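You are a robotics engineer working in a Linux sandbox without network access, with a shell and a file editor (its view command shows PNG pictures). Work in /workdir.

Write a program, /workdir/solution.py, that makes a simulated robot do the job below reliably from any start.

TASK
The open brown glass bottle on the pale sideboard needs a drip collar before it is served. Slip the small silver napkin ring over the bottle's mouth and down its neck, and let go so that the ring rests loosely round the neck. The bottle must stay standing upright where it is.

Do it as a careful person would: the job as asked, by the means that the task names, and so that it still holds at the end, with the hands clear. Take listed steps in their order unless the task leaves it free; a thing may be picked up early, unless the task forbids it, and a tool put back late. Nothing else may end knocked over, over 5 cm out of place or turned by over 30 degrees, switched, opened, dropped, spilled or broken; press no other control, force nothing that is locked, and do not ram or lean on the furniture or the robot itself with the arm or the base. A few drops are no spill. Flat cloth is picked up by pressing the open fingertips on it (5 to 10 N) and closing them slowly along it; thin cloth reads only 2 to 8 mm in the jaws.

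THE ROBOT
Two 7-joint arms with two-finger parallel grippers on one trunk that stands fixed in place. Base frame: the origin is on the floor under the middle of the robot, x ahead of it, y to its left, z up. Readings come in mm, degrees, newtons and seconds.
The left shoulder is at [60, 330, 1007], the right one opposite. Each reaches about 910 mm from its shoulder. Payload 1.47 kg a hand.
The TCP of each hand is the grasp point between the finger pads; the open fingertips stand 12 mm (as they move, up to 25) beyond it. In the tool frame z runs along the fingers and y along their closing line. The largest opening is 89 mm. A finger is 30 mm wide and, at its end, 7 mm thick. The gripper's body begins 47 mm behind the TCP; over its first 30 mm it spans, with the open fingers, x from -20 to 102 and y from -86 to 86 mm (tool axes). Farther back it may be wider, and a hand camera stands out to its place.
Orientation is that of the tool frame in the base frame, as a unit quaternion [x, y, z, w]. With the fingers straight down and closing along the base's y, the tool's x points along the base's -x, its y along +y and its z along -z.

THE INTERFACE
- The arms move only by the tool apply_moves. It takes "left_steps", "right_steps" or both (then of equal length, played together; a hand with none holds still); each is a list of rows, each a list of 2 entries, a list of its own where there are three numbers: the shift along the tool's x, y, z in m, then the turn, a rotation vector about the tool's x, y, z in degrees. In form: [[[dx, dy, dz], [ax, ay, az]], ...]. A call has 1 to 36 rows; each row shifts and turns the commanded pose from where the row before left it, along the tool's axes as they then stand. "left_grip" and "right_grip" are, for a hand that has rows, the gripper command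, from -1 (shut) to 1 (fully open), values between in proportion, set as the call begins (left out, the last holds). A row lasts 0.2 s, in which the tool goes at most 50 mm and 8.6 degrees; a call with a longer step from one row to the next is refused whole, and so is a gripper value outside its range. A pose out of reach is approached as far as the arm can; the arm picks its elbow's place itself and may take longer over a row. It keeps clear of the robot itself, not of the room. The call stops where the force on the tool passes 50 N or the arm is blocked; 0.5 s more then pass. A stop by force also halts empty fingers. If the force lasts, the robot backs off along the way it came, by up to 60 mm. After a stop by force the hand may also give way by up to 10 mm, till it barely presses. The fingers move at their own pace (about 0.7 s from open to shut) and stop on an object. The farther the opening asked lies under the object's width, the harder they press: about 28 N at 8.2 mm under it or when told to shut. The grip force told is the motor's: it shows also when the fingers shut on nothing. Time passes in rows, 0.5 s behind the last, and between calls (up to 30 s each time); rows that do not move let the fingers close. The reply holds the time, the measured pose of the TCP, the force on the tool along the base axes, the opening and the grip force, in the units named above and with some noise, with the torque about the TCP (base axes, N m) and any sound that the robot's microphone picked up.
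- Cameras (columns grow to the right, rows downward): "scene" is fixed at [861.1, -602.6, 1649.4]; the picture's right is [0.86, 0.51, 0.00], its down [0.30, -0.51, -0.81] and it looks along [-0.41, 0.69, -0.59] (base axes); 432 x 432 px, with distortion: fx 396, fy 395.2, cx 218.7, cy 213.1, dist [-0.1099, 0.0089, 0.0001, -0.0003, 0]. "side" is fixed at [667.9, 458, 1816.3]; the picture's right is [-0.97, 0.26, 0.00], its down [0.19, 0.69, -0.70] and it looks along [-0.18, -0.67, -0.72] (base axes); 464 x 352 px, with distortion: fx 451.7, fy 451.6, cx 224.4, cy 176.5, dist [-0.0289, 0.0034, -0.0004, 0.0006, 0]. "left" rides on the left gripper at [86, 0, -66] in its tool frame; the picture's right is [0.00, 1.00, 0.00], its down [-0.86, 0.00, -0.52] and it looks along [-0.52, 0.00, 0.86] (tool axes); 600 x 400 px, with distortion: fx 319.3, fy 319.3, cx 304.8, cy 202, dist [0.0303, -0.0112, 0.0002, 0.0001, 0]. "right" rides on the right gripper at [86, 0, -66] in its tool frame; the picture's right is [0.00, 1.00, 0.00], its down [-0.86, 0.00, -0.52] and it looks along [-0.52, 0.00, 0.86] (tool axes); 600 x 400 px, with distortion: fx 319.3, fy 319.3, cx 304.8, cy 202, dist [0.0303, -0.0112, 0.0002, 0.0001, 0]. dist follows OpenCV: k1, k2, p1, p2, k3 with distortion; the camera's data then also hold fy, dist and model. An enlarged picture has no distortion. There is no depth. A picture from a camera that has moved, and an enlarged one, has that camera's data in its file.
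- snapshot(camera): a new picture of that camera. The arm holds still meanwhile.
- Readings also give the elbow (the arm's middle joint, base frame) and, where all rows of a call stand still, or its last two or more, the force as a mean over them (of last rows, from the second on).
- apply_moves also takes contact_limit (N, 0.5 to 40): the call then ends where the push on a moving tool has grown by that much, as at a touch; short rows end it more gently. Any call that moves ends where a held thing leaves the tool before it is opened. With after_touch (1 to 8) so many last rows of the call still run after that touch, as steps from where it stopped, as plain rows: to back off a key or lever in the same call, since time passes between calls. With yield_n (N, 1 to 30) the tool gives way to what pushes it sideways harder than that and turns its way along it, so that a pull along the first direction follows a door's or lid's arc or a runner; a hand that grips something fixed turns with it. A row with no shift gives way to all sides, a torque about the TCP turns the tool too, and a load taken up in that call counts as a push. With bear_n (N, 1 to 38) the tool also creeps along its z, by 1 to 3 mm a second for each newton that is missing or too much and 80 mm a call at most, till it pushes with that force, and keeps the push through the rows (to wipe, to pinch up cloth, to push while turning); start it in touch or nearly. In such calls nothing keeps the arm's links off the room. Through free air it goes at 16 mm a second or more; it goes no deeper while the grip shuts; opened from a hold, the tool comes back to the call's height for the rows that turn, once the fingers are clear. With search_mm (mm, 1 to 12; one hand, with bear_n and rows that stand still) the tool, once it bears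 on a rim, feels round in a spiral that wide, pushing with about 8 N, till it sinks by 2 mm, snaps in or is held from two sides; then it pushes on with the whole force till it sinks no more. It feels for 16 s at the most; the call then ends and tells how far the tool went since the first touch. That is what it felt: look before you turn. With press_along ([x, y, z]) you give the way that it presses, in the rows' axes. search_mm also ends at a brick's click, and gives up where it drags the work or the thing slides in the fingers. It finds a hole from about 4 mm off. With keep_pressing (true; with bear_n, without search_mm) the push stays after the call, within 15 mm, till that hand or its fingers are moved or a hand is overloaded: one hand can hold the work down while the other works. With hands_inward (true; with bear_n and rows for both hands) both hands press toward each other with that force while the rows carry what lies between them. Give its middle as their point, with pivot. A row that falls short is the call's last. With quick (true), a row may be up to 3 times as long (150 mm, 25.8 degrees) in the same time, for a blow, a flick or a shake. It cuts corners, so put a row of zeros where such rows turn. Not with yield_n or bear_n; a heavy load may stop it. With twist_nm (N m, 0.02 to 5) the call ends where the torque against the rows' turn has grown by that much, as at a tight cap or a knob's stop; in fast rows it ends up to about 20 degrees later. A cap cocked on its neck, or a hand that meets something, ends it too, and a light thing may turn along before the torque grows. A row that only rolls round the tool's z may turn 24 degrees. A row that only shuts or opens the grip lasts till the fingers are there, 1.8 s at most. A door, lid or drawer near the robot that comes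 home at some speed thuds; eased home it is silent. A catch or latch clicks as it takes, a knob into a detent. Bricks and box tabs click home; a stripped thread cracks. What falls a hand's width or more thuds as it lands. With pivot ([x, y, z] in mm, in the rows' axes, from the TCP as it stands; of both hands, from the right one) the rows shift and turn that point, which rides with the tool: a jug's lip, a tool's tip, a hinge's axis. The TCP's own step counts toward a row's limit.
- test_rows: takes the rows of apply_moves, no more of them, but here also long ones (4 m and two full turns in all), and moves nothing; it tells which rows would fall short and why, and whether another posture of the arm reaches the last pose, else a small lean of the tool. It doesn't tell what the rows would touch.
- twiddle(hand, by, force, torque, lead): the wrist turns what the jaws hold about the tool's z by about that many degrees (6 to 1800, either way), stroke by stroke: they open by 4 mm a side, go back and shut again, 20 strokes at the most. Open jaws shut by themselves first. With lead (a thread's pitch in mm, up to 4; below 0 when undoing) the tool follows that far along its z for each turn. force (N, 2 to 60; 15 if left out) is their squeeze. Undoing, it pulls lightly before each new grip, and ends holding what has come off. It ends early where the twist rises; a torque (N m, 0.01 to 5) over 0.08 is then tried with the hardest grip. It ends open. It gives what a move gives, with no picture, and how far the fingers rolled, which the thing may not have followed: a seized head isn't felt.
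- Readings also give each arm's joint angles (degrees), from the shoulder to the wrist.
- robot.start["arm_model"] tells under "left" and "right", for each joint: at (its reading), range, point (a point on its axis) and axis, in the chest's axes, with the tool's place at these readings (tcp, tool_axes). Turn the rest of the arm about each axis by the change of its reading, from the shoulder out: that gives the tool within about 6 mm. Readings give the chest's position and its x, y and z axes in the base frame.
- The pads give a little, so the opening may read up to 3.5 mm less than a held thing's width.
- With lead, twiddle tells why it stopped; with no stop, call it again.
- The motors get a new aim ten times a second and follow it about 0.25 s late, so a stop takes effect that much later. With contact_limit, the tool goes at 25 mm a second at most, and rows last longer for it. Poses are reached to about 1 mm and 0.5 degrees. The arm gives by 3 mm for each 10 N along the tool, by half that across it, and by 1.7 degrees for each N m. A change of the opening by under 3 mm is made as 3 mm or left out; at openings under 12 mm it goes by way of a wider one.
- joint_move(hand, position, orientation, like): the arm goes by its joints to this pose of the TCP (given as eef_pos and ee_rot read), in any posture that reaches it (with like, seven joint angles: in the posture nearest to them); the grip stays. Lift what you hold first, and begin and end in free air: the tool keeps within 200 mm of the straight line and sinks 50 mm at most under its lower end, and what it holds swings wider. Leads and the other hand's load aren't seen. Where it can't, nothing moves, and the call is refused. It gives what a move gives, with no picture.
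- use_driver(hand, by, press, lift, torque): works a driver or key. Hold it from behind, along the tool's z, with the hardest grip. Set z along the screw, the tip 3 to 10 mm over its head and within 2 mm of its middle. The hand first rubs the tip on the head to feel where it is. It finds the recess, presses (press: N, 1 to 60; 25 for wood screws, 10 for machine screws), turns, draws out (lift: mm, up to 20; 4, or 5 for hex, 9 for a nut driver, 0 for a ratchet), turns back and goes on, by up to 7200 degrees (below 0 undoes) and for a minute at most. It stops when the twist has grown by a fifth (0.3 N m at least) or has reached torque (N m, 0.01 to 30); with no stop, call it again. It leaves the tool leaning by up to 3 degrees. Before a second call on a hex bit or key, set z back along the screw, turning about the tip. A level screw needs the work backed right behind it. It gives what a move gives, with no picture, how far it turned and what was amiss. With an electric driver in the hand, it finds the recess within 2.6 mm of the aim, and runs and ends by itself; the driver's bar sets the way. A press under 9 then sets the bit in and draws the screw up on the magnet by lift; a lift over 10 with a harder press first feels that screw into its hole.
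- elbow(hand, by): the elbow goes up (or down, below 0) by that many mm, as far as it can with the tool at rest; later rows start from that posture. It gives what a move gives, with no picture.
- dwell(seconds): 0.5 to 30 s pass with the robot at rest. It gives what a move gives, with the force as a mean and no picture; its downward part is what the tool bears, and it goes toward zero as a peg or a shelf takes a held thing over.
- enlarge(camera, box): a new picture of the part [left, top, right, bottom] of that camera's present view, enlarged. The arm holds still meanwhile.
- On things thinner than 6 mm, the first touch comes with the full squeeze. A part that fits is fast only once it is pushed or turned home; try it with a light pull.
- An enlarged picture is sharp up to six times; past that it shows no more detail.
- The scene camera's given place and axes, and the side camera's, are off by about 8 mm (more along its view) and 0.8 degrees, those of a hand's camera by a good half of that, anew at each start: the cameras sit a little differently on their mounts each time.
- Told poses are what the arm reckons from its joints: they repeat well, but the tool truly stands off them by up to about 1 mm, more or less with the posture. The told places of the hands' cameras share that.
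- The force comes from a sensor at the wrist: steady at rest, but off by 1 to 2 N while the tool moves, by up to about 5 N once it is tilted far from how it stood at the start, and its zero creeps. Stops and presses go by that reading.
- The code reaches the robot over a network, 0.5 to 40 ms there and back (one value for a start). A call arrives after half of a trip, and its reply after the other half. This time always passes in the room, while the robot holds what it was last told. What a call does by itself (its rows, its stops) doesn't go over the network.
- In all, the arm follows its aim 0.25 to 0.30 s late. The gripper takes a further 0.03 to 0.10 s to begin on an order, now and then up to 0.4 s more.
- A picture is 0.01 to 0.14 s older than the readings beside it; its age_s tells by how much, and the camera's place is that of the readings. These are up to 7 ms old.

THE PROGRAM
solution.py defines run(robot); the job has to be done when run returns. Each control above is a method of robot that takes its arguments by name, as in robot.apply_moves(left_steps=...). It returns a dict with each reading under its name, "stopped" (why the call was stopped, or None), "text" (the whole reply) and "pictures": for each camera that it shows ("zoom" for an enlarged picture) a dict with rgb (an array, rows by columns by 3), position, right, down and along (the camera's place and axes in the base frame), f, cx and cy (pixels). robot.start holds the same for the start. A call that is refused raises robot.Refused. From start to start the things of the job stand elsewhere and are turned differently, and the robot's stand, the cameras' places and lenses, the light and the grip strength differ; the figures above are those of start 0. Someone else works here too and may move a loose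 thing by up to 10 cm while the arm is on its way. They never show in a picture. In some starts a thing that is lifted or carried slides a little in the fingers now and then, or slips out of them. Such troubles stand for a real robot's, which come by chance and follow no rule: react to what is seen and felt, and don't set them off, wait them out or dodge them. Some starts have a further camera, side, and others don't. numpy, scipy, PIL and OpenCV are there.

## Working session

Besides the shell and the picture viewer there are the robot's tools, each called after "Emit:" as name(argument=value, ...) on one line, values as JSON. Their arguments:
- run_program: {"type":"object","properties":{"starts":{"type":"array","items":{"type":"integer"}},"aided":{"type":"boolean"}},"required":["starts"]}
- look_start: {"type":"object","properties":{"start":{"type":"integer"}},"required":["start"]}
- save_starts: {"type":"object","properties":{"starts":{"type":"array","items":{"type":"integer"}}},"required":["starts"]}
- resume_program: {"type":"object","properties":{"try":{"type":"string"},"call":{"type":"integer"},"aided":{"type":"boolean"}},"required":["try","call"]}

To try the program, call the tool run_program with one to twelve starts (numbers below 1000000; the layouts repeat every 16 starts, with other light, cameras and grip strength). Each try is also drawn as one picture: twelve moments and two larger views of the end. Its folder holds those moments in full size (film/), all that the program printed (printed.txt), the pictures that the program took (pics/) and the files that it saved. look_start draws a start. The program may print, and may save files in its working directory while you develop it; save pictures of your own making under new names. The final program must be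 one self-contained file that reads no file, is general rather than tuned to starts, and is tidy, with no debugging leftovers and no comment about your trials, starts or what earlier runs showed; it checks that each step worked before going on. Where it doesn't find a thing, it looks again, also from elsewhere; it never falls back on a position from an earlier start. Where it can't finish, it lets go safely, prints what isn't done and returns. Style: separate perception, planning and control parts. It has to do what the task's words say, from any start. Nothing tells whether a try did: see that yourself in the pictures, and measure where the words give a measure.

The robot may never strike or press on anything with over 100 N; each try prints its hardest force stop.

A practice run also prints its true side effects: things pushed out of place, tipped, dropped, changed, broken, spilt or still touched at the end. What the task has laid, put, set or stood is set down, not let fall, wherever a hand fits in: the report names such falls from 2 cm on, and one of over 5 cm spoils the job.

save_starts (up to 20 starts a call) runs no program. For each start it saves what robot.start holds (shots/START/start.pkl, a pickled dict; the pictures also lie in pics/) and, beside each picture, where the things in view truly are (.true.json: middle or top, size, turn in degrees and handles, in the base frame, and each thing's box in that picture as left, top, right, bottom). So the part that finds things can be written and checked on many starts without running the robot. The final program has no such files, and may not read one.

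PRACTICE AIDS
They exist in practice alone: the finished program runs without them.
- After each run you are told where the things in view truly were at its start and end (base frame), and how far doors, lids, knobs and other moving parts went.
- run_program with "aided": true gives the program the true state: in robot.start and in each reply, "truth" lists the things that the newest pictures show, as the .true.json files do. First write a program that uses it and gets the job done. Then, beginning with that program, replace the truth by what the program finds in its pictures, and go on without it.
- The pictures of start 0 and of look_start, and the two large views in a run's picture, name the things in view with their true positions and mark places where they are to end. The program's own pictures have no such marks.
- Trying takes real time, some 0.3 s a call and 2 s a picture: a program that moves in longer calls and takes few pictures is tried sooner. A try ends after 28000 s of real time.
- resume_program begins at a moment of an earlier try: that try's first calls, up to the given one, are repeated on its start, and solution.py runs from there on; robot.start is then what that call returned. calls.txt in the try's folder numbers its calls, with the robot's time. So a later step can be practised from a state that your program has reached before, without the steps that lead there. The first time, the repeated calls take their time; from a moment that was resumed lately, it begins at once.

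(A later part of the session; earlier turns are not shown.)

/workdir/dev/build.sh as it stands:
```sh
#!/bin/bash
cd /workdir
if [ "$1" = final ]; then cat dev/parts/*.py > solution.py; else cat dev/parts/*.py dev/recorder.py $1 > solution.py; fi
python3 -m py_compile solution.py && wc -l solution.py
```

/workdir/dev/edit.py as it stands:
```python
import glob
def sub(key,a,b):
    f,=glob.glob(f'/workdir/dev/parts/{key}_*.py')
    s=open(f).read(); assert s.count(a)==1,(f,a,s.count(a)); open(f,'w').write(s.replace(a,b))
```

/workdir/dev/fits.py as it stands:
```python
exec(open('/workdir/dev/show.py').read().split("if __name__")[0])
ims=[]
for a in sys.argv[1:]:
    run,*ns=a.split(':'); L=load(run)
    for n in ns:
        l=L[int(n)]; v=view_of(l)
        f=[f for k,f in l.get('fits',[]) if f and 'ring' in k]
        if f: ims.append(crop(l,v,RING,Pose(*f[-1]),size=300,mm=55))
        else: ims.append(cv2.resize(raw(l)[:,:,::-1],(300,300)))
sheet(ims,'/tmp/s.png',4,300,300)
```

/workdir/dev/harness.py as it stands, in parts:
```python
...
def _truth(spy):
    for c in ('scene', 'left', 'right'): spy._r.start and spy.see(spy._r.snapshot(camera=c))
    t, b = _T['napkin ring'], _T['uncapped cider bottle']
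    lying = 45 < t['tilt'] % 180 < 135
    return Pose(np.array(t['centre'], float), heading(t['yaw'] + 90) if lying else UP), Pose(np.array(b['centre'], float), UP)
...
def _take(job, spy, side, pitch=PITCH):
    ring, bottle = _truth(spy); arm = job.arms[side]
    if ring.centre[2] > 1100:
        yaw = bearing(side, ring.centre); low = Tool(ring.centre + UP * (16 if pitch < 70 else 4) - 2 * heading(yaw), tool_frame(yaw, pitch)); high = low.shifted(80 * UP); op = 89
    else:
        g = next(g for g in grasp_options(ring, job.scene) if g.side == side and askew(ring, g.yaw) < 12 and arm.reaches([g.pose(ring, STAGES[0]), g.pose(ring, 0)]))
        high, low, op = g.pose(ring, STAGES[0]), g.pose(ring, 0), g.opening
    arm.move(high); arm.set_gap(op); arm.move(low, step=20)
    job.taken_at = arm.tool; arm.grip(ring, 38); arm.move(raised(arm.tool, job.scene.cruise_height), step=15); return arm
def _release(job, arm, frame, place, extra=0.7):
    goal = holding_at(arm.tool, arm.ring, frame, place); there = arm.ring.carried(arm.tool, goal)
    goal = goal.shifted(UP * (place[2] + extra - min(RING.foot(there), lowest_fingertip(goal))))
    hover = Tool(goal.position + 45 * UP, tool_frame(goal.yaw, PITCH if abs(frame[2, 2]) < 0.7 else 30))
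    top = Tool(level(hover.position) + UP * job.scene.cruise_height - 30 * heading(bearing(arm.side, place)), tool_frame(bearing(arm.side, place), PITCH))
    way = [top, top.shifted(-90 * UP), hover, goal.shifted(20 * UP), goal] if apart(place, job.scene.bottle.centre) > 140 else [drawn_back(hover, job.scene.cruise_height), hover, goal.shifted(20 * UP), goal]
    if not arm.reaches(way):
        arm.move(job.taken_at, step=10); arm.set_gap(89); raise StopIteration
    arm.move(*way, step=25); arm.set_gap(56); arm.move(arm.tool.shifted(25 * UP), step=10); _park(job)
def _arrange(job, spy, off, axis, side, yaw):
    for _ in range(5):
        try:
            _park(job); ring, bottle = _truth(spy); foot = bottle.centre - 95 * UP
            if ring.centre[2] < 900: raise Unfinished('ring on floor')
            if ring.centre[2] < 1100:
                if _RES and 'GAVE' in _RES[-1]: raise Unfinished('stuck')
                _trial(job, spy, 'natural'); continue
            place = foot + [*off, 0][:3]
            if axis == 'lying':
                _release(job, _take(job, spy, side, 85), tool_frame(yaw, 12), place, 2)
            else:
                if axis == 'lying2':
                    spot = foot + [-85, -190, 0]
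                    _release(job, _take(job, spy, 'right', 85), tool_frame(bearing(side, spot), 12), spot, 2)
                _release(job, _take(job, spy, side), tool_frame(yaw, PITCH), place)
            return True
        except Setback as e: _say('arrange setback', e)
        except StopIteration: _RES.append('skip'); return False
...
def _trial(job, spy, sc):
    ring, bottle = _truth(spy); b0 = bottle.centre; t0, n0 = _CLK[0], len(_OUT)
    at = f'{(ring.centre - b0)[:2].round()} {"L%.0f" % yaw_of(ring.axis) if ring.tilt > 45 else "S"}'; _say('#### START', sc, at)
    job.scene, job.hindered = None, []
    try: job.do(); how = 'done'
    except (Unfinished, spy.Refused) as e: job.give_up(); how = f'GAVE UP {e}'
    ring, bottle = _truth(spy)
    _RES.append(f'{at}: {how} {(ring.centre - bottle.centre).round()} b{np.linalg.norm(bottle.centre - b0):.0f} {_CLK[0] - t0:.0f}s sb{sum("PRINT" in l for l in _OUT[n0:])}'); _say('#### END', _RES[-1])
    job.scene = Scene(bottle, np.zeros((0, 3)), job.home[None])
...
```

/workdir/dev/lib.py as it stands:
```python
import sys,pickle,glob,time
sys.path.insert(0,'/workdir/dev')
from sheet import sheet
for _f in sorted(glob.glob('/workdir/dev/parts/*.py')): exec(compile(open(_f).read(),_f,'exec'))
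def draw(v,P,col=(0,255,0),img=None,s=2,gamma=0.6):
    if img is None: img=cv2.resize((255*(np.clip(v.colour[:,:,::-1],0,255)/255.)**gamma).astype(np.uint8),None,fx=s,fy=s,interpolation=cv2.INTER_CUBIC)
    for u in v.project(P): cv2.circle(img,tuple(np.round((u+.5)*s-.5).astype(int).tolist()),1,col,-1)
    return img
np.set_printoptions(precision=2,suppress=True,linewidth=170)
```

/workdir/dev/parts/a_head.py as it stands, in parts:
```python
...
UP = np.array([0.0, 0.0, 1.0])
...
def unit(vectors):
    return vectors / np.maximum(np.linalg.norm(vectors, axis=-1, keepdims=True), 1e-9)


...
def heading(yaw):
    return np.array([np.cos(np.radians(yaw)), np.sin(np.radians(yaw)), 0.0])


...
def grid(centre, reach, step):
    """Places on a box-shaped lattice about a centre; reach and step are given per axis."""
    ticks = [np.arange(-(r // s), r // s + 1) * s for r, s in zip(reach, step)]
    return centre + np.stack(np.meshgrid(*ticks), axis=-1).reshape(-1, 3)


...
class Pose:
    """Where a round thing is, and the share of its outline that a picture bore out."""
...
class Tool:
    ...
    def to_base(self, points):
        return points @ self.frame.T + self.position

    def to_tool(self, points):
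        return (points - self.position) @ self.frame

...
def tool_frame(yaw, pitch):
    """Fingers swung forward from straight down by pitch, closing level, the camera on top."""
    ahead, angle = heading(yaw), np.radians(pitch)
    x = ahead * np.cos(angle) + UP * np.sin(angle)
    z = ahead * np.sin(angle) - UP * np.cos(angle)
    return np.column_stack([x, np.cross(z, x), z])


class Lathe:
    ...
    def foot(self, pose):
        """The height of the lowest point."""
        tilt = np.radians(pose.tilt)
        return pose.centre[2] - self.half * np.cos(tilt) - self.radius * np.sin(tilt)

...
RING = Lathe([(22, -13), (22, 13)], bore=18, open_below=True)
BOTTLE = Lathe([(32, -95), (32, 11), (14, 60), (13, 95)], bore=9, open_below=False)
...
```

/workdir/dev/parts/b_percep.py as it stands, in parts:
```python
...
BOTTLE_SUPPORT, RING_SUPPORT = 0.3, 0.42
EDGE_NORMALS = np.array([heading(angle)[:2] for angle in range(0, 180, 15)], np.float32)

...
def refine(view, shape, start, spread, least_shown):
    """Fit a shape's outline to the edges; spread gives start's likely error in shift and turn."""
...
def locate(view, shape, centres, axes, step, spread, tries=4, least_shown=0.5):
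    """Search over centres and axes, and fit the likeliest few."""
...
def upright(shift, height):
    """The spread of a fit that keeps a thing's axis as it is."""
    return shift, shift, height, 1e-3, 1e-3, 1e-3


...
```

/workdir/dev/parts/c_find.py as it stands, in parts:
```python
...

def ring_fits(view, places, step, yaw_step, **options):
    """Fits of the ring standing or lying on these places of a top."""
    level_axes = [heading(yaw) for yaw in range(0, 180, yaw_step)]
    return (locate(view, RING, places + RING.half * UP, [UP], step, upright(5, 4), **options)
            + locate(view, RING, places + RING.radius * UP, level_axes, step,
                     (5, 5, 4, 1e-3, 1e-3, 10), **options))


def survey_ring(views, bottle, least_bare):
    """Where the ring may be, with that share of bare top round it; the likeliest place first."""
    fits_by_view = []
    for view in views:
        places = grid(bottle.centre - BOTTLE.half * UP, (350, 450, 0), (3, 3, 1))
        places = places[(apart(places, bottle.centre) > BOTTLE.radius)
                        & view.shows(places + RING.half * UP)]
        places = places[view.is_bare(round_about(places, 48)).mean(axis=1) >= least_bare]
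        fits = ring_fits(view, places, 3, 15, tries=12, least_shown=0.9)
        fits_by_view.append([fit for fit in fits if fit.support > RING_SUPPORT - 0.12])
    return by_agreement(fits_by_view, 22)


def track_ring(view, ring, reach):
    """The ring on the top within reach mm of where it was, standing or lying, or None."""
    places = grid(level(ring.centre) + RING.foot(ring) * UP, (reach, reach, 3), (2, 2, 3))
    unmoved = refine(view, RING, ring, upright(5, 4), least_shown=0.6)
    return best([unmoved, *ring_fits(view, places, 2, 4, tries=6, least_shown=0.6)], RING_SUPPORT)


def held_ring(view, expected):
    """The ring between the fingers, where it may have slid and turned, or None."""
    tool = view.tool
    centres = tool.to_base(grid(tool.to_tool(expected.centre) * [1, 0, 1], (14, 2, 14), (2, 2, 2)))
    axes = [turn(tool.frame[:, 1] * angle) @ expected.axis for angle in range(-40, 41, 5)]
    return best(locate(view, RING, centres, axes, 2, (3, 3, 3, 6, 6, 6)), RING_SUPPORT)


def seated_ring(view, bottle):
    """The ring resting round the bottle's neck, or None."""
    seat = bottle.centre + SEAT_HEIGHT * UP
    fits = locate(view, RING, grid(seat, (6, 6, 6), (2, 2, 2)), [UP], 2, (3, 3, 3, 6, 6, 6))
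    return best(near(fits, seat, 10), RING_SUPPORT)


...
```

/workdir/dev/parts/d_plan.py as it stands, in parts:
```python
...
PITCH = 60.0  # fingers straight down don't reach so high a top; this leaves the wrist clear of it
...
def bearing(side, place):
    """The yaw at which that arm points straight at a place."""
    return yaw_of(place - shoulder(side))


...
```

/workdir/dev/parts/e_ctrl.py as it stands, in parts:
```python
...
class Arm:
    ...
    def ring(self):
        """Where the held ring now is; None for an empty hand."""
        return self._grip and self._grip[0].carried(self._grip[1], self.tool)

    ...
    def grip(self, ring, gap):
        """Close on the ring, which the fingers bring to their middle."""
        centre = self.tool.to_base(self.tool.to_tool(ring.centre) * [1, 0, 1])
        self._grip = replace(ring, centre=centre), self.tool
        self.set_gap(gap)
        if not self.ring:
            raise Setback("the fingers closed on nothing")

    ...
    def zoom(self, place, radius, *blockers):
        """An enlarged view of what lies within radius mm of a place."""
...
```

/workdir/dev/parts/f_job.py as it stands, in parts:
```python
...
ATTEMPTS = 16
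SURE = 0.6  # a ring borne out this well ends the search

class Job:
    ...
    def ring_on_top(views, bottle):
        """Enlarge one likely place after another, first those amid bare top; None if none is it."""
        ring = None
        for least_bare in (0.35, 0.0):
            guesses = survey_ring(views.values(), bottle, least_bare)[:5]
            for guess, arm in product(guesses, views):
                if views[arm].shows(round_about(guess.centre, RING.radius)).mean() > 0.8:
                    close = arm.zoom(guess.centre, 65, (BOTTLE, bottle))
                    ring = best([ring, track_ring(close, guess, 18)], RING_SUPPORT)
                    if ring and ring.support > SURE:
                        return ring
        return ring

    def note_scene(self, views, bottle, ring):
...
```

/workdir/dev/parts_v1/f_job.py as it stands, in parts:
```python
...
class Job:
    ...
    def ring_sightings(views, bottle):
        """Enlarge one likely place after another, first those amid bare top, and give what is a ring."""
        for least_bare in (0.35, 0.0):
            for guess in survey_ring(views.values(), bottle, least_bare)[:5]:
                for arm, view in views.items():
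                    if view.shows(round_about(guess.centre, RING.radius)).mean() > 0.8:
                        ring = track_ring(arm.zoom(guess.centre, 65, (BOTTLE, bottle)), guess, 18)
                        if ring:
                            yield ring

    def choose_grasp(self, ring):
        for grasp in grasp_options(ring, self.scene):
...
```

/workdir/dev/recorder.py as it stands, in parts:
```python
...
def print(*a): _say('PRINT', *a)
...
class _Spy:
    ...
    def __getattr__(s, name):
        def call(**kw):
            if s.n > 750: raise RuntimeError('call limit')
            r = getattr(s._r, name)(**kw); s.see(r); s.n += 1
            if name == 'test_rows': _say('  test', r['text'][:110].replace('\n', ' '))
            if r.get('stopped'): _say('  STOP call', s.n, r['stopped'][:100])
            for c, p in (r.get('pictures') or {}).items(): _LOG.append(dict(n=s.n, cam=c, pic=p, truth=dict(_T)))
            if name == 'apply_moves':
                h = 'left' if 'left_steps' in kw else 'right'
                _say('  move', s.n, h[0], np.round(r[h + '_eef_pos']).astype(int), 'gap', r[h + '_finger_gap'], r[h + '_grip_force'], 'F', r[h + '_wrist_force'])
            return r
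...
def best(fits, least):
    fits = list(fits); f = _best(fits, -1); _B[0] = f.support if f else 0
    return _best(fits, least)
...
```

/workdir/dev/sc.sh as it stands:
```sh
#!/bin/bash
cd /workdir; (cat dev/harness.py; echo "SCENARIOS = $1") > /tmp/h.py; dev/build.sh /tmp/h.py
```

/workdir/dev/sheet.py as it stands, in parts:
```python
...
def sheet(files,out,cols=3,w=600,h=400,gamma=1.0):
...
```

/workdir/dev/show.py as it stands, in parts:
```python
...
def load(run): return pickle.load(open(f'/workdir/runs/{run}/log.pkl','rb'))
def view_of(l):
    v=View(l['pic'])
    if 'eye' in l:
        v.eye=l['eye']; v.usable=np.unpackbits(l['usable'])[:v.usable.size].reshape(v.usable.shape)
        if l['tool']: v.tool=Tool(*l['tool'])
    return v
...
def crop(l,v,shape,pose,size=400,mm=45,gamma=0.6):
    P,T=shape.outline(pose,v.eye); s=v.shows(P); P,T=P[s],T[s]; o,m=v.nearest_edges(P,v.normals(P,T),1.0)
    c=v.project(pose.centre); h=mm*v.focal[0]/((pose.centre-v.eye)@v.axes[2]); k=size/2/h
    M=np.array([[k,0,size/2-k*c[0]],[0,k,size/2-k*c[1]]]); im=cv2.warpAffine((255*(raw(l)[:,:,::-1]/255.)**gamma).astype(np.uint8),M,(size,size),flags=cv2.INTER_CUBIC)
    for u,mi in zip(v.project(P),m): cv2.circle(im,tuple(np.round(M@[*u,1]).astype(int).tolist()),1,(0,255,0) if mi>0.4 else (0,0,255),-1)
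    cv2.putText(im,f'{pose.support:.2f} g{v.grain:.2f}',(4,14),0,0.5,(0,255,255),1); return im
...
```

```bash
cd /workdir; python3 dev/stats.py 014 015 | cut -c1-150; grep -h "Grasp(\|#### START\|setback" runs/015_start0/out.txt | cut -c1-110
```

```text
held_ring@1250             n 28 sup min 0.82 med 0.89  xy med 1.0 max 1.6  z -2.0..1.8  worst 014_start9 015_start0
held_ring@1266             n 18 sup min 0.71 med 0.80  xy med 0.7 max 1.6  z -1.2..1.1  worst 014_start0 015_start9
seated_ring                n 17 sup min 0.60 med 0.63  xy med 5.5 max 6.9  z -1.7..1.6  worst 014_start9 014_start9
seated_ring None 38 [(0.15, '0'), (0.15, '0'), (0.15, '0'), (0.14, '0'), (0.14, '0'), (0.14, '0'), (0.13, '0'), (0.13, '0')]
survey_bottle              n 55 sup min 0.56 med 0.61  xy med 6.7 max 7.5  z -4.6..-2.2  worst 014_start0 014_start9
survey_ring                n 26 sup min 0.49 med 0.54  xy med 6.4 max 11.3  z -13.2..3.6  worst 014_start9 014_start9
survey_ring_lying          n 12 sup min 0.48 med 0.53  xy med 5.0 max 349.9  z -4.7..3.9  worst 015_start0 014_start9
track_bottle@1250          n 28 sup min 0.62 med 0.70  xy med 1.1 max 1.6  z 0.8..5.2  worst 014_start9 014_start9
track_bottle@1266          n 46 sup min 0.44 med 0.57  xy med 3.0 max 6.7  z -3.2..4.9  worst 015_start0 015_start0
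track_bottle@1320          n 55 sup min 0.50 med 0.59  xy med 9.1 max 10.6  z -3.8..3.6  worst 015_start9 014_start9
track_ring@1048            n 17 sup min 0.77 med 0.84  xy med 0.7 max 1.3  z -8.0..1.1  worst 015_start9 015_start0
track_ring@1090            n 17 sup min 0.73 med 0.80  xy med 0.7 max 1.5  z -7.9..0.9  worst 015_start9 015_start9
track_ring@1146            n 17 sup min 0.74 med 0.79  xy med 0.9 max 1.9  z -8.2..1.0  worst 015_start9 014_start0
track_ring@1266            n 17 sup min 0.74 med 0.81  xy med 2.1 max 2.9  z -8.4..0.4  worst 014_start9 014_start0
track_ring@1320            n 27 sup min 0.69 med 0.76  xy med 7.5 max 9.0  z -8.7..1.5  worst 015_start9 014_start9
track_ring_lying@1048      n 11 sup min 0.58 med 0.74  xy med 0.9 max 2.1  z 0.0..2.0  worst 015_start9 015_start0
track_ring_lying@1090      n 11 sup min 0.49 med 0.63  xy med 1.1 max 1.9  z -1.5..1.7  worst 015_start9 015_start0
track_ring_lying@1146      n 11 sup min 0.51 med 0.68  xy med 1.2 max 1.9  z -0.8..1.7  worst 015_start9 014_start0
track_ring_lying@1266      n 11 sup min 0.53 med 0.70  xy med 1.6 max 2.6  z -2.7..1.2  worst 014_start0 015_start9
track_ring_lying@1320      n 11 sup min 0.64 med 0.71  xy med 7.2 max 8.7  z -1.2..2.1  worst 015_start0 014_start9
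  13.0 #### START natural [ -60. -140.] S
  15.0     Grasp(side='right', yaw=np.float64(14.98600838513678), opening=89.0)
  98.5 arrange setback the right arm fell short of its aim
 106.3 #### START natural [ -73. -147.] L95
 108.2     Grasp(side='right', yaw=np.float64(74.65482706937502), opening=89.0)
 149.1     Grasp(side='right', yaw=np.float64(15.46950684570229), opening=89.0)
 212.7 arrange setback the right arm fell short of its aim
 220.6 #### START natural [ -71. -149.] L95
 222.6     Grasp(side='right', yaw=np.float64(74.48500793173505), opening=89.0)
 262.0     Grasp(side='right', yaw=np.float64(15.505598711339534), opening=89.0)
 327.9 arrange setback the right arm fell short of its aim
 336.3 #### START natural [ -72. -148.] L96
 338.2     Grasp(side='right', yaw=np.float64(74.62158301488553), opening=89.0)
 377.7     Grasp(side='right', yaw=np.float64(15.162268691962918), opening=89.0)
 491.8 #### START ((-10, -75), 'lying2', 'right', 50) [-10. -73.] L50
 493.7     Grasp(side='right', yaw=np.float64(49.125482438951316), opening=89.0)
 533.5     Grasp(side='right', yaw=np.float64(15.089814608544279), opening=89.0)
 603.5 #### START ((30, -100), 'up', 'right', 25) [ 29. -99.] S
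 605.4     Grasp(side='right', yaw=np.float64(56.35631079175487), opening=89.0)
```

```bash
cd /workdir; grep -n "track_ring pic.*tilt 0 .* -[78]\.[0-9]\] true" runs/01[45]*/out.txt | cut -c1-150 | head -12
```

```text
runs/014_start9/out.txt:109: 126.8 track_ring pic30 [ 606.3 -116.9 1033.3] tilt 0 sup 0.73 err [-4.7 -6.9 -8.7] truetilt 146
runs/014_start9/out.txt:115: 141.0 track_ring pic33 [ 611.5 -109.9 1033.6] tilt 0 sup 0.85 err [ 0.5  0.1 -8.4] truetilt 146
runs/014_start9/out.txt:117: 143.9 track_ring pic34 [ 611.6 -109.7 1033.8] tilt 0 sup 0.83 err [ 0.6  0.3 -8.2] truetilt 146
runs/014_start9/out.txt:119: 147.2 track_ring pic35 [ 611.7 -109.8 1034.1] tilt 0 sup 0.83 err [ 0.7  0.2 -7.9] truetilt 146
```

```bash
cd /workdir; sed -n '96,130p' runs/014_start9/out.txt | cut -c1-130 | grep -v survey_bottle; python3 dev/fits.py 014_start9:30:33:35:36
```

```text
 119.3   STOP call 77 stopped in row 9 (right hand): the force on the tool changed by as much as was asked; the commanded 
 119.3   move 77 r [ 615 -108 1051] gap 40.5 16.4 F [-0.3, 0.2, 0.2]
 120.2   move 78 r [ 615 -108 1050] gap 56.0 0.0 F [0.0, 0.3, 0.3]
 120.2 >> withdraw
 122.8   move 79 r [ 615 -108 1267] gap 56.0 0.0 F [0.1, -0.1, -0.3]
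 122.8 >> advance
 123.7   move 80 l [ 420  270 1320] gap 88.5 0.2 F [-0.2, 0.3, 0.4]
 125.9   move 81 r [ 420 -270 1319] gap 56.0 0.2 F [0.4, -1.0, -0.9]
 126.8   move 82 r [ 420 -270 1319] gap 88.8 0.2 F [0.4, -0.4, -0.9]
 126.8 track_bottle pic29 [ 671.5   20.8 1112.2] tilt 0 sup 0.59 err [ 1.5 -9.2 -2.8] truetilt 0
 126.8 seated_ring pic29 None 0.09
 126.8 survey_ring [ 612.3 -115.8 1028.8] tilt 0 sup 0.62 err [  1.3  -5.8 -13.2] truetilt 146 | [ 441.6  226.7 1037.6] tilt 90 su
 126.8 track_ring pic30 [ 606.3 -116.9 1033.3] tilt 0 sup 0.73 err [-4.7 -6.9 -8.7] truetilt 146
 126.8 >> choose_grasp
 126.8   test every row is in reach
 126.8     Grasp(side='right', yaw=np.float64(21.31572337742266), opening=89.0)
 141.0   move 89 r [ 536 -144 1270] gap 88.8 0.1 F [-0.4, -0.5, -0.4]
 141.0 track_bottle pic32 [ 674.9   33.  1113.5] tilt 0 sup 0.59 err [ 4.9  3.  -1.5] truetilt 0
 141.0 track_ring pic33 [ 611.5 -109.9 1033.6] tilt 0 sup 0.85 err [ 0.5  0.1 -8.4] truetilt 146
 143.9   move 92 r [ 578 -123 1149] gap 88.8 0.1 F [-0.1, -0.3, -0.4]
 143.9 track_ring pic34 [ 611.6 -109.7 1033.8] tilt 0 sup 0.83 err [ 0.6  0.3 -8.2] truetilt 146
 147.2   move 94 r [ 595 -117 1100] gap 88.8 0.0 F [0.2, -0.4, -0.4]
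 147.2 track_ring pic35 [ 611.7 -109.8 1034.1] tilt 0 sup 0.83 err [ 0.7  0.2 -7.9] truetilt 146
 150.6   move 96 r [ 610 -110 1050] gap 88.8 0.1 F [0.3, -0.5, -0.3]
 150.6 track_ring pic36 [ 611.4 -109.7 1034. ] tilt 0 sup 0.89 err [ 0.4  0.3 -8. ] truetilt 146
 152.3   move 98 r [ 609 -110 1051] gap 40.5 18.4 F [-0.3, -0.3, -0.3]
 153.7   move 99 r [ 597 -115 1091] gap 40.5 18.6 F [0.2, -0.2, -0.5]
 153.7   test every row is in reach
 153.7 >> slip_on
 157.2   move 101 r [ 604   -8 1266] gap 40.5 18.6 F [-0.2, -0.5, -0.7]
 157.2 held_ring pic37 [ 606.4   -7.2 1250.1] tilt 1 sup 0.85 err [ 0.4 -0.2  1.1] truetilt 180
 157.2 track_bottle pic37 [ 671.2   30.1 1115.6] tilt 0 sup 0.56 err [1.2 0.1 0.6] truetilt 0
 159.3   move 103 r [ 669   29 1254] gap 40.5 18.9 F [0.2, -0.4, -0.4]
 159.3 held_ring pic38 [ 671.4   29.4 1238.3] tilt 0 sup 0.94 err [0.4 0.4 1.3] truetilt 179
```

View /tmp/s.png

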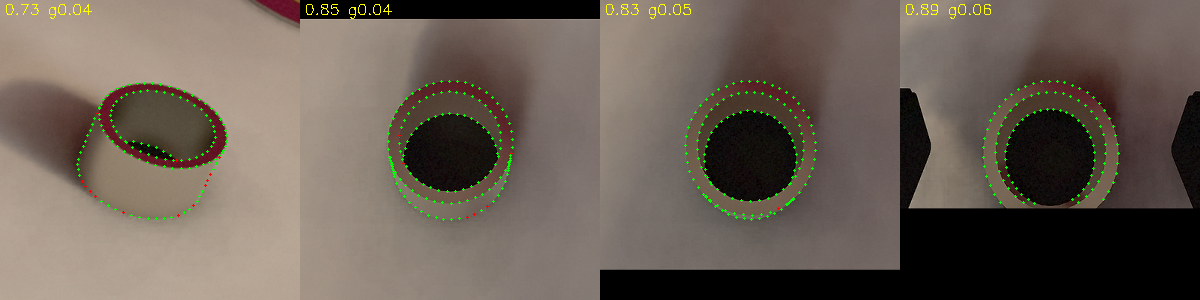

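```bash
cd /workdir; python3 - <<'E'
s=open('dev/harness.py').read()
s=s.replace("def _arrange(job, spy, off, axis, side, yaw):","""_MODE = [None]
_go, _tb2 = grasp_options, track_bottle
def grasp_options(ring, scene):
    return [g for g in _go(ring, scene) if _MODE[0] != 'narrow' or (g.side == 'right' and abs(g.yaw - bearing(g.side, ring.centre)) < 12)]
def track_bottle(view, bottle, reach, height_reach=0):
    if _MODE[0] == 'blind' and reach > 100: _MODE[0] = 'blind2'
    if _MODE[0] == 'once' and reach == 8: _MODE[0] = None; return None
    return None if _MODE[0] == 'blind2' else _tb2(view, bottle, reach, height_reach)
def _arrange(job, spy, off, axis, side, yaw, mode=None):""")
s=s.replace("    job.scene, job.hindered = None, []\n","    job.scene, job.hindered = None, []; _MODE[0] = sc[4] if len(sc) == 5 else None\n")
s=s.replace("    ring, bottle = _truth(spy)\n    _RES","    ring, bottle = _truth(spy); _MODE[0] = None\n    _RES")
s=s.replace("tool_frame(goal.yaw, PITCH if abs(frame[2, 2]) < 0.7 else 30)","tool_frame(goal.yaw, PITCH if abs(frame[2, 2]) < 0.7 else 20)")
open('dev/harness.py','w').write(s)
E
dev/sc.sh "[((-80,-170),'lying','right',65,'narrow'), ((-80,-170),'lying','right',95,'narrow'), ((-20,-255),'up','right',10), ((-150,-140),'up','right',20,'once'), ((-10,-300),'up','right',5,'blind')]"
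```

```text
1182 solution.py
```

Emit:
run_program(starts=[9,2], aided=true)

```text
start 9: the program ran to its end; ended at 182 s after 224 calls; force stops 0; side effects: none; picture: runs/016_start9/film.png
truly, at the start (base frame, mm): napkin ring middle [610.0, -110.0, 1033.0], turned -90.0 degrees; uncapped cider bottle middle [670.0, 30.0, 1115.0], turned -90.0 degrees
truly, at the end (base frame, mm): napkin ring middle [669.0, 29.0, 1179.0], turned -82.0 degrees; uncapped cider bottle middle [670.0, 30.0, 1115.0], turned -90.0 degrees; music disc middle [820.0, -140.0, 1021.0], turned -90.0 degrees; music disc middle [660.0, -280.0, 1021.0], turned 47.0 degrees; bud vase middle [720.0, 300.0, 1096.0], turned -90.0 degrees; white sideboard candle drawer middle [637.0, -215.0, 934.0], slid to 0.0 (shut 0.0, open 296.0); music disc middle [820.0, -280.0, 1021.0], turned -90.0 degrees; serving tray middle [720.0, 300.0, 1032.0], turned -90.0 degrees; white sideboard napkin drawer middle [637.0, 275.0, 934.0], slid to 0.0 (shut 0.0, open 296.0)
truly, parts that move: white sideboard napkin drawer slides from 0 (shut) to 296 (open) mm: 0 at the start, 0 to 0 on the way, 0 at the end; white sideboard candle drawer slides from 0 (shut) to 296 (open) mm: 0 at the start, 0 to 0 on the way, 0 at the end
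[ -60. -140.] S: done [-1. -1. 64.] b0 44s sb0
skip
skip

start 2: the program ran to its end; ended at 583 s after 454 calls; force stops 0; side effects: none; picture: runs/016_start2/film.png
truly, at the start (base frame, mm): napkin ring middle [660.0, -60.0, 1033.0], turned -90.0 degrees; uncapped cider bottle middle [720.0, 80.0, 1115.0], turned -90.0 degrees
truly, at the end (base frame, mm): napkin ring middle [701.0, -173.0, 1035.0], turned -118.0 degrees; uncapped cider bottle middle [720.0, 80.0, 1115.0], turned -90.0 degrees; music disc middle [710.0, -229.0, 1021.0], turned 47.0 degrees; bud vase middle [770.0, 350.0, 1096.0], turned -90.0 degrees
truly, parts that move: white sideboard candle drawer slides from 0 (shut) to 296 (open) mm: 0 at the start, 0 to 0 on the way, 0 at the end; white sideboard napkin drawer slides from 0 (shut) to 296 (open) mm: 0 at the start, 0 to 0 on the way, 0 at the end
[ -60. -140.] S: done [ 0.  0. 63.] b0 43s sb0
[ -76. -158.] L65: done [ 0. -1. 63.] b0 126s sb0
[ -81. -160.] L95: done [ 0. -1. 64.] b0 158s sb0
[ -19. -253.] S: GAVE UP the ring is not to be seen on the sideboard [ -19. -253.  -80.] b0 129s sb2
EXC
```

```bash
cd /workdir; awk '/START .*-255/,/#### END/' runs/016_start2/out.txt | grep -v "survey_bottle\|seated_ring\|track_bottle\|>> " | sed -E 's/ truetilt [0-9]+//g; s/  +/ /g' | cut -c1-190 | head -64; grep -A12 "arrange ((-20" runs/016_start9/out.txt | cut -c1-130 | tail -6
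```

```text
 425.3 #### START ((-20, -255), 'up', 'right', 10) [ -19. -253.] S
 426.3 move 280 l [ 419 271 1320] gap 88.7 0.1 F [0.1, -0.6, -0.5]
 427.2 move 281 r [ 420 -270 1320] gap 88.4 0.0 F [0.4, 2.2, -2.4]
 427.2 survey_ring [ 701.9 -173.7 1033.1] tilt 0 sup 0.43 err [ 0.9 -0.7 -1.9] | [ 440.9 227.5 1042.9] tilt 90 sup 0.46 err [-260.1 400.5 7.9] | [ 663.9 457.6 1044.3] tilt 90 sup 0.32 err [-
 427.2 track_ring pic105 None 0.40
 427.2 track_ring pic106 None 0.37
 427.2 track_ring pic107 [ 427. 221.4 1046.1] tilt 90 sup 0.45 err [-274. 394.4 11.1]
 427.2 track_ring pic108 None 0.19
 427.2 track_ring pic109 None 0.15
 427.2 track_ring pic110 None 0.20
 427.2 track_ring pic111 None 0.23
 427.2 track_ring pic112 None 0.18
 427.2 survey_ring [ 702.2 -173.7 1032.8] tilt 0 sup 0.43 err [ 1.2 -0.7 -2.2] | [ 521.4 -355.2 1041.8] tilt 90 sup 0.47 err [-179.6 -182.2 6.8] | [ 440.7 225.9 1044.1] tilt 90 sup 0.46 err 
 427.2 track_ring pic113 None 0.40
 427.2 track_ring pic114 None 0.35
 427.2 track_ring pic115 None 0.27
 427.2 track_ring pic116 [ 426.9 219.7 1047.3] tilt 90 sup 0.46 err [-274.1 392.7 12.3]
 427.2 track_ring pic117 None 0.24
 427.2 track_ring pic118 None 0.14
 427.2 track_ring pic119 None 0.16
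 427.2 track_ring pic120 None 0.16
 427.2 test every row is in reach
 427.2 Grasp(side='left', yaw=np.float64(-6.729967514125029), opening=89.0)
 454.0 move 303 l [ 352 228 1275] gap 88.7 0.1 F [0.1, -0.6, -0.5]
 454.0 track_ring pic123 None 0.18
 454.0 PRINT Looking again: the ring is no longer where it was.
 456.3 move 306 l [ 421 270 1320] gap 88.7 0.1 F [0.0, -0.7, -0.5]
 457.3 move 307 r [ 420 -270 1319] gap 88.4 0.1 F [0.7, 1.7, -2.1]
 457.3 survey_ring [ 705.1 -176.3 1028.9] tilt 0 sup 0.42 err [ 4.1 -3.3 -6.1] | [ 441.6 232.7 1038.2] tilt 90 sup 0.44 err [-259.4 405.7 3.2] | [ 685.1 -221.4 1037.6] tilt 90 sup 0.32 err [
 457.3 track_ring pic127 None 0.39
 457.3 track_ring pic128 None 0.36
 457.3 track_ring pic129 [ 428.2 230.1 1038.7] tilt 90 sup 0.43 err [-272.8 403.1 3.7]
 457.3 track_ring pic130 None 0.16
 457.3 track_ring pic131 None 0.19
 457.3 track_ring pic132 None 0.15
 457.3 track_ring pic133 None 0.17
 457.3 survey_ring [ 705.1 -176.3 1028.9] tilt 0 sup 0.42 err [ 4.1 -3.3 -6.1] | [ 504. -284.2 1037.5] tilt 90 sup 0.48 err [-197. -111.2 2.5] | [ 441.4 231.2 1039.4] tilt 90 sup 0.47 err [-
 457.3 track_ring pic134 None 0.42
 457.3 track_ring pic135 None 0.36
 457.3 track_ring pic136 None 0.24
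 457.3 track_ring pic137 None 0.11
 457.3 track_ring pic138 None 0.35
 457.3 track_ring pic139 None 0.23
 457.3 track_ring pic140 None 0.28
 457.3 test every row is in reach
 457.3 Grasp(side='left', yaw=np.float64(-5.179014260027833), opening=89.0)
 483.6 move 327 l [ 352 237 1265] gap 88.7 0.0 F [0.1, -1.0, -0.8]
 483.6 track_ring pic143 None 0.16
 483.6 PRINT Looking again: the ring is no longer where it was.
 485.7 move 330 l [ 420 270 1320] gap 88.7 0.1 F [0.1, -0.9, -0.5]
 486.7 move 331 r [ 420 -270 1320] gap 88.4 0.0 F [0.5, 1.6, -2.3]
 486.7 survey_ring [ 704.9 -176.1 1029.1] tilt 0 sup 0.40 err [ 3.9 -3.1 -5.9] | [ 444.1 237.3 1035. ] tilt 90 sup 0.40 err [-256.9 410.3 0. ] | [ 668.5 469.9 1038.7] tilt 90 sup 0.34 err [-
 486.7 track_ring pic147 None 0.40
 486.7 track_ring pic148 None 0.37
 486.7 track_ring pic149 None 0.35
 486.7 track_ring pic150 None 0.14
 486.7 track_ring pic151 None 0.17
 486.7 track_ring pic152 None 0.19
 486.7 track_ring pic153 None 0.15
 486.7 track_ring pic154 None 0.15
 486.7 track_ring pic155 None 0.18
 486.7 survey_ring [ 704.9 -176.1 1029.1] tilt 0 sup 0.40 err [ 3.9 -3.1 -5.9] | [ 439.7 232.5 1038.7] tilt 90 sup 0.49 err [-261.3 405.5 3.7] | [ 503.6 -283.8 1037.5] tilt 90 sup 0.48 err [
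 486.7 track_ring pic156 None 0.41
 486.7 track_ring pic157 None 0.35
 101.5   move 68 r [ 616  -33 1284] gap 88.8 0.0 F [0.0, -0.5, -0.4]
 101.5 arrange setback the right arm fell short of its aim
 101.5 >> withdraw
 102.5   move 69 l [ 420  270 1320] gap 88.8 0.2 F [-0.3, 0.3, 0.3]
 104.8   move 70 r [ 420 -270 1319] gap 88.8 0.1 F [0.2, -0.5, -0.8]
 107.2   move 71 r [ 618  -33 1283] gap 88.8 0.2 F [0.0, -1.0, -0.1]
```

```bash
cd /workdir; cat > /tmp/v.py <<'E'
exec(open('/workdir/dev/show.py').read().split("if __name__")[0])
L=load('016_start2'); ims=[]
for n in (105,106,134):
    l=L[n]; v=view_of(l); r=Pose(np.array([701,-173,1035.]),UP)
    f=best(locate(v,RING,grid(r.centre,(12,12,4),(2,2,2)),[r.axis],2,(3,3,3,4,4,4)),-1); ims.append(crop(l,v,RING,f,size=400,mm=40)); print(f)
l=L[107]; ims.append(crop(l,view_of(l),RING,Pose(*l['fits'][0][1]),size=400,mm=55))
sheet(ims,'/tmp/s.png',4,400,400)
E
python3 /tmp/v.py; sed -n '/START natural/,$p' runs/016_start9/out.txt | sed -n '/#### END/,$p' | cut -c1-150 | grep -v "1320\]\|1321\]\|1319\]\|>> " | head -30
```

```text
Pose(centre=array([ 704.05, -174.96, 1032.13]), axis=array([-0.01,  0.06,  1.  ]), support=np.float64(0.4555183657435532))
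Pose(centre=array([ 700.76, -175.14, 1032.45]), axis=array([-0.01,  0.09,  1.  ]), support=np.float64(0.7447593884398143))
Pose(centre=array([ 702.38, -173.31, 1034.28]), axis=array([-0.01,  0.07,  1.  ]), support=np.float64(0.5953516121276297))
  57.2 #### END [ -60. -140.] S: done [-1. -1. 64.] b0 44s sb0
  65.6   move 44 r [ 667   29 1263] gap 88.8 0.1 F [-0.1, -0.5, -1.1]
  67.2   move 45 r [ 667   27 1184] gap 88.8 0.0 F [-0.2, -0.6, -0.9]
  68.5   move 46 r [ 667   28 1183] gap 40.5 17.7 F [-0.3, -0.6, -0.9]
  70.5   move 47 r [ 667   27 1268] gap 40.5 18.3 F [-0.4, -0.4, -1.3]
  70.5   test right hand would fall short: row 3, 4, 5 (row 3: joint 6, 7 at its end (1 is at the shoulder); short by 29.0 m
  73.0   move 49 r [ 667   28 1183] gap 40.5 18.0 F [0.2, -0.2, -0.9]
  74.2   move 50 r [ 667   28 1184] gap 88.8 0.0 F [-0.2, -0.5, -0.7]
  74.2 #### arrange ((-80, -170), 'lying', 'right', 95, 'narrow')
  76.1   move 51 r [ 666   27 1232] gap 88.8 0.0 F [-0.3, -0.3, -0.6]
  76.8   move 52 r [ 666   26 1232] gap 88.8 0.1 F [-0.1, -0.6, -0.6]
  77.6   move 53 r [ 666   26 1232] gap 88.8 0.1 F [-0.1, -0.5, -0.6]
  84.1   move 56 r [ 667   29 1264] gap 88.8 0.0 F [0.1, -0.9, -0.5]
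  85.8   move 57 r [ 668   28 1183] gap 88.8 0.1 F [-0.3, -0.3, -0.7]
  87.0   move 58 r [ 668   28 1183] gap 40.5 19.1 F [1.1, -0.8, -0.6]
  88.9   move 59 r [ 668   28 1269] gap 40.5 18.5 F [-0.4, -0.5, -1.3]
  88.9   test right hand would fall short: row 3, 4, 5 (row 3: joint 7 at its end (1 is at the shoulder); short by 47.0 mm a
  91.5   move 61 r [ 668   28 1183] gap 40.5 18.6 F [0.7, -1.3, 1.3]
  92.6   move 62 r [ 667   28 1183] gap 88.8 0.0 F [-0.2, -0.4, -0.9]
  92.6 #### arrange ((-20, -255), 'up', 'right', 10)
  93.9   move 63 r [ 667   27 1231] gap 88.8 0.0 F [-0.2, -0.3, -0.8]
  94.7   move 64 r [ 667   27 1231] gap 88.8 0.2 F [0.0, -0.3, -0.7]
  95.4   move 65 r [ 667   27 1231] gap 88.8 0.2 F [0.0, -0.5, -0.6]
 101.5   move 68 r [ 616  -33 1284] gap 88.8 0.0 F [0.0, -0.5, -0.4]
 101.5 arrange setback the right arm fell short of its aim
 107.2   move 71 r [ 618  -33 1283] gap 88.8 0.2 F [0.0, -1.0, -0.1]
 107.2 arrange setback the right arm fell short of its aim
 112.9   move 74 r [ 618  -33 1283] gap 88.8 0.0 F [0.1, -0.8, -0.2]
 112.9 arrange setback the right arm fell short of its aim
 118.7   move 77 r [ 617  -34 1284] gap 88.8 0.0 F [-0.1, -0.4, -0.9]
```

View /tmp/s.png

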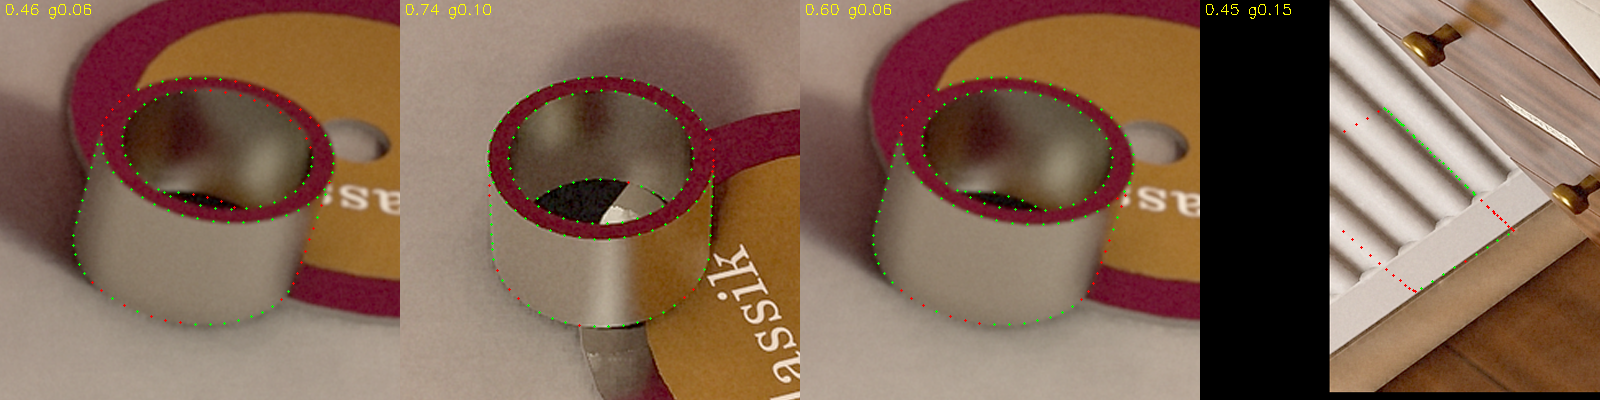

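```bash
cd /workdir; python3 - <<'E'
exec(open('/workdir/dev/edit.py').read())
sub('c','''def ring_fits(view, places, step, yaw_step, **options):
    """Fits of the ring standing or lying on these places of a top."""
    level_axes = [heading(yaw) for yaw in range(0, 180, yaw_step)]
    return (locate(view, RING, places + RING.half * UP, [UP], step, upright(5, 4), **options)
            + locate(view, RING, places + RING.radius * UP, level_axes, step,
                     (5, 5, 4, 1e-3, 1e-3, 10), **options))
''','''def ring_fits(view, places, step, standing_axes, lying_axes, **options):
    """Fits of the ring standing or lying on these places of a top."""
    return [fit for axes, height in ((standing_axes, RING.half), (lying_axes, RING.radius))
            for fit in locate(view, RING, places + height * UP, axes, step, RING_SPREAD, **options)]
''')
sub('c','''        fits = ring_fits(view, places, 3, 15, tries=12, least_shown=0.9)
''','''        fits = ring_fits(view, places, 3, [UP], level_axes(15), tries=12, least_shown=0.9)
''')
sub('c','''    unmoved = refine(view, RING, ring, upright(5, 4), least_shown=0.6)
    return best([unmoved, *ring_fits(view, places, 2, 4, tries=6, least_shown=0.6)], RING_SUPPORT)
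''','''    leaning = [unit(UP + 0.12 * heading(yaw)) for yaw in range(0, 360, 60)]
    fits = ring_fits(view, places, 2, [UP, *leaning], level_axes(4), tries=6, least_shown=0.6)
    return best([refine(view, RING, ring, RING_SPREAD, least_shown=0.6), *fits], RING_SUPPORT)
''')
sub('c','''def ring_fits(''','''def level_axes(step):
    return [heading(yaw) for yaw in range(0, 180, step)]


def ring_fits(''')
sub('c','2, (3, 3, 3, 6, 6, 6)), RING_SUPPORT)','2, RING_SPREAD), RING_SUPPORT)')
sub('c','[UP], 2, (3, 3, 3, 6, 6, 6))','[UP], 2, RING_SPREAD)')
sub('b','EDGE_NORMALS = np','RING_SPREAD = (3, 3, 3, 5, 5, 5)  # how far a search may leave the ring off, in shift and turn\nEDGE_NORMALS = np')
sub('f','''        ring = None
        for least_bare''','''        for least_bare''')
sub('f','''                    close = arm.zoom(guess.centre, 65, (BOTTLE, bottle))
                    ring = best([ring, track_ring(close, guess, 18)], RING_SUPPORT)
                    if ring and ring.support > SURE:
                        return ring
        return ring
''','''                    ring = track_ring(arm.zoom(guess.centre, 65, (BOTTLE, bottle)), guess, 18)
                    if ring and ring.support > SURE:
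                        return ring
        return None
''')
sub('f','SURE = 0.6  # a ring borne out this well ends the search','SURE = 0.53  # the support that a ring needs when it is sought all over the top')
sub('e','''        """Close on the ring, which the fingers bring to their middle."""
        centre = self.tool.to_base(self.tool.to_tool(ring.centre) * [1, 0, 1])
        self._grip = replace(ring, centre=centre), self.tool
''','''        """Close on the ring, which the fingers centre and, if it is only a little askew, square."""
        closing = self.tool.frame[:, 1]
        centre = ring.centre - closing * ((ring.centre - self.tool.position) @ closing)
        skew = ring.axis @ closing
        axis = unit(ring.axis - skew * closing) if abs(skew) < 0.42 else ring.axis
        self._grip = Pose(centre, axis), self.tool
''')
s=open('dev/recorder.py').read()
s=s.replace("'F', r[h + '_wrist_force'])","'F', r[h + '_wrist_force'], 'J', np.round(r[h + '_joint angles']).astype(int))"); open('dev/recorder.py','w').write(s)
E
cat > dev/refit.py <<'E'
# refit all logged ring tracking pictures with the present code
exec(open('/workdir/dev/show.py').read().split("if __name__")[0])
import collections,os
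from multiprocessing import Pool
def one(run):
    out=[]
    try: L=load(run)
    except Exception: return out
    for i,l in enumerate(L):
        fs=[f for k,f in l.get('fits',[]) if k=='track_ring']
        if not fs or (not fs[0] and i%3 and run!='016_start2') or (run=='016_start2' and i>160): continue
        v=view_of(l); t=l['truth']['napkin ring']; b=l['truth']['uncapped cider bottle']; v.blockers=[(BOTTLE,Pose(np.array(b['centre']),UP))]
        if fs[0]: g=Pose(*fs[0][:2])
        else:
            ray=v.axes.T@np.r_[(v.size/2-v.middle)/v.focal,1]; g=Pose(v.eye+ray*(1033-v.eye[2])/ray[2],UP)
        g=Pose(g.centre+[3,-3,1],g.axis)
        places=None; global RING_SUPPORT; RING_SUPPORT=0.0
        f=track_ring(v,g,14)
        if not f: continue
        tr=np.array(t['centre']); true=np.linalg.norm(f.centre-tr)<15
        far=v.eye[2]>1400 and v.eye[0]<450
        out.append((('true' if true else 'false')+(' lying' if f.tilt>45 else ' standing')+(' far' if far else ' near'),f.support,min(f.tilt,90-f.tilt),RING.foot(f)-1020,run[:3]+run[9:],i))
    return out
runs=[r for r in sorted(os.listdir('/workdir/runs')) if r[:3] in sys.argv[1:]]
S=collections.defaultdict(list)
with Pool(2) as p:
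    for o in p.map(one,runs):
        for x in o: S[x[0]].append(x[1:])
for k,v in sorted(S.items()):
    a=np.array([x[:3] for x in v]); q=[0,.1,.5,.9,1]; print(f'{k:20s} n{len(v):3d} sup',np.quantile(a[:,0],q),'lean',np.quantile(a[:,1],q[2:]).round(1),'foot',np.quantile(a[:,2],[0,.5,1]).round(1),v[a[:,0].argmin()][3:],v[a[:,0].argmax()][3:])
E
time python3 dev/refit.py 009 015 016
cat > solution.py <<'E'
def run(robot):
    r = robot.start
    print(r['right_eef_pos'], r['right_joint angles'], r['text'][:260])
E
sed -n '58,70p' runs/016_start9/calls.txt | tr '\n' ';'; grep -c . runs/016_start9/calls.txt
```

```text
false lying far      n 90 sup [0.06 0.09 0.14 0.29 0.53] lean [0.3 1.4 3.7] foot [-9.6  0.1  9.3] ('00930', 36) ('0162', 107)
false lying near     n  6 sup [0.07 0.07 0.12 0.16 0.16] lean [1.  1.6 1.8] foot [-3.5 -1.1  4.7] ('00926', 81) ('0162', 143)
false standing far   n 10 sup [0.07 0.13 0.18 0.21 0.23] lean [5.2 7.9 8.1] foot [-5.7 -0.2  3.7] ('0162', 150) ('0162', 151)
true lying far       n 14 sup [0.59 0.64 0.7  0.76 0.78] lean [0.4 0.8 1.8] foot [-4.2 -2.   0.7] ('0162', 77) ('0159', 47)
true lying near      n 52 sup [0.45 0.51 0.64 0.72 0.9 ] lean [0.3 1.  2.6] foot [-9.7 -2.2  2. ] ('0159', 106) ('0150', 106)
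true standing far    n 37 sup [0.62 0.63 0.75 0.83 0.88] lean [0.5 4.9 5. ] foot [-5.  -1.8  0.8] ('0162', 105) ('00927', 3)
true standing near   n100 sup [0.57 0.66 0.81 0.87 0.92] lean [0.3 1.7 4.5] foot [-3.9 -0.9  1.7] ('00930', 8) ('0159', 90)
58 62.2 s snapshot;59 62.2 s snapshot;60 62.2 s snapshot;61 62.2 s snapshot;62 65.6 s apply_moves;63 67.2 s apply_moves;64 68.5 s apply_moves;65 70.5 s apply_moves;66 70.5 s test_rows;67 73.0 s apply_moves;68 74.2 s apply_moves;69 76.1 s apply_moves;70 76.8 s apply_moves;224
real	1m7.362s
user	2m3.253s
sys	0m1.489s
```

```bash
cd /workdir; sed -i 's/^SURE = 0.53/SURE = 0.55/' dev/parts/f_job.py; grep -E " (92.6|93.9|101.5) s apply" runs/016_start9/calls.txt; cat > solution.py <<'E'
def run(robot):
    r = robot.start
    print(r['right_eef_pos'], r['right_joint angles'], r['text'][:230])
E
cat > /tmp/t.py <<'E'
exec(open('/workdir/dev/show.py').read().split("if __name__")[0])
for run in ('015_start0','015_start9','016_start2'):
  for i,l in enumerate(load(run)):
    for k,f in l.get('fits',[]):
        if k=='track_ring' and f and abs(f[1][2])<.5 and not (l['eye'][0]<450):
            v=view_of(l); g=track_ring(v,Pose(f[0]+[2,-2,1],f[1]),12)
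            if g is None or abs(g.centre[2]-1040)>3.5 or g.support<.52: print(run,i,round(l['tool'][0][2]),round(f[2],2),g and (g.centre-l['truth']['napkin ring']['centre'],round(g.support,2),round(g.tilt)))
E
python3 /tmp/t.py
```

```text
86 92.6 s apply_moves
87 93.9 s apply_moves
98 101.5 s apply_moves
016_start2 61 1146 0.5 (array([-0.3 , -2.55, -0.12]), np.float64(0.5), 90)
016_start2 62 1097 0.5 (array([-0.08, -2.31, -0.59]), np.float64(0.51), 90)
```

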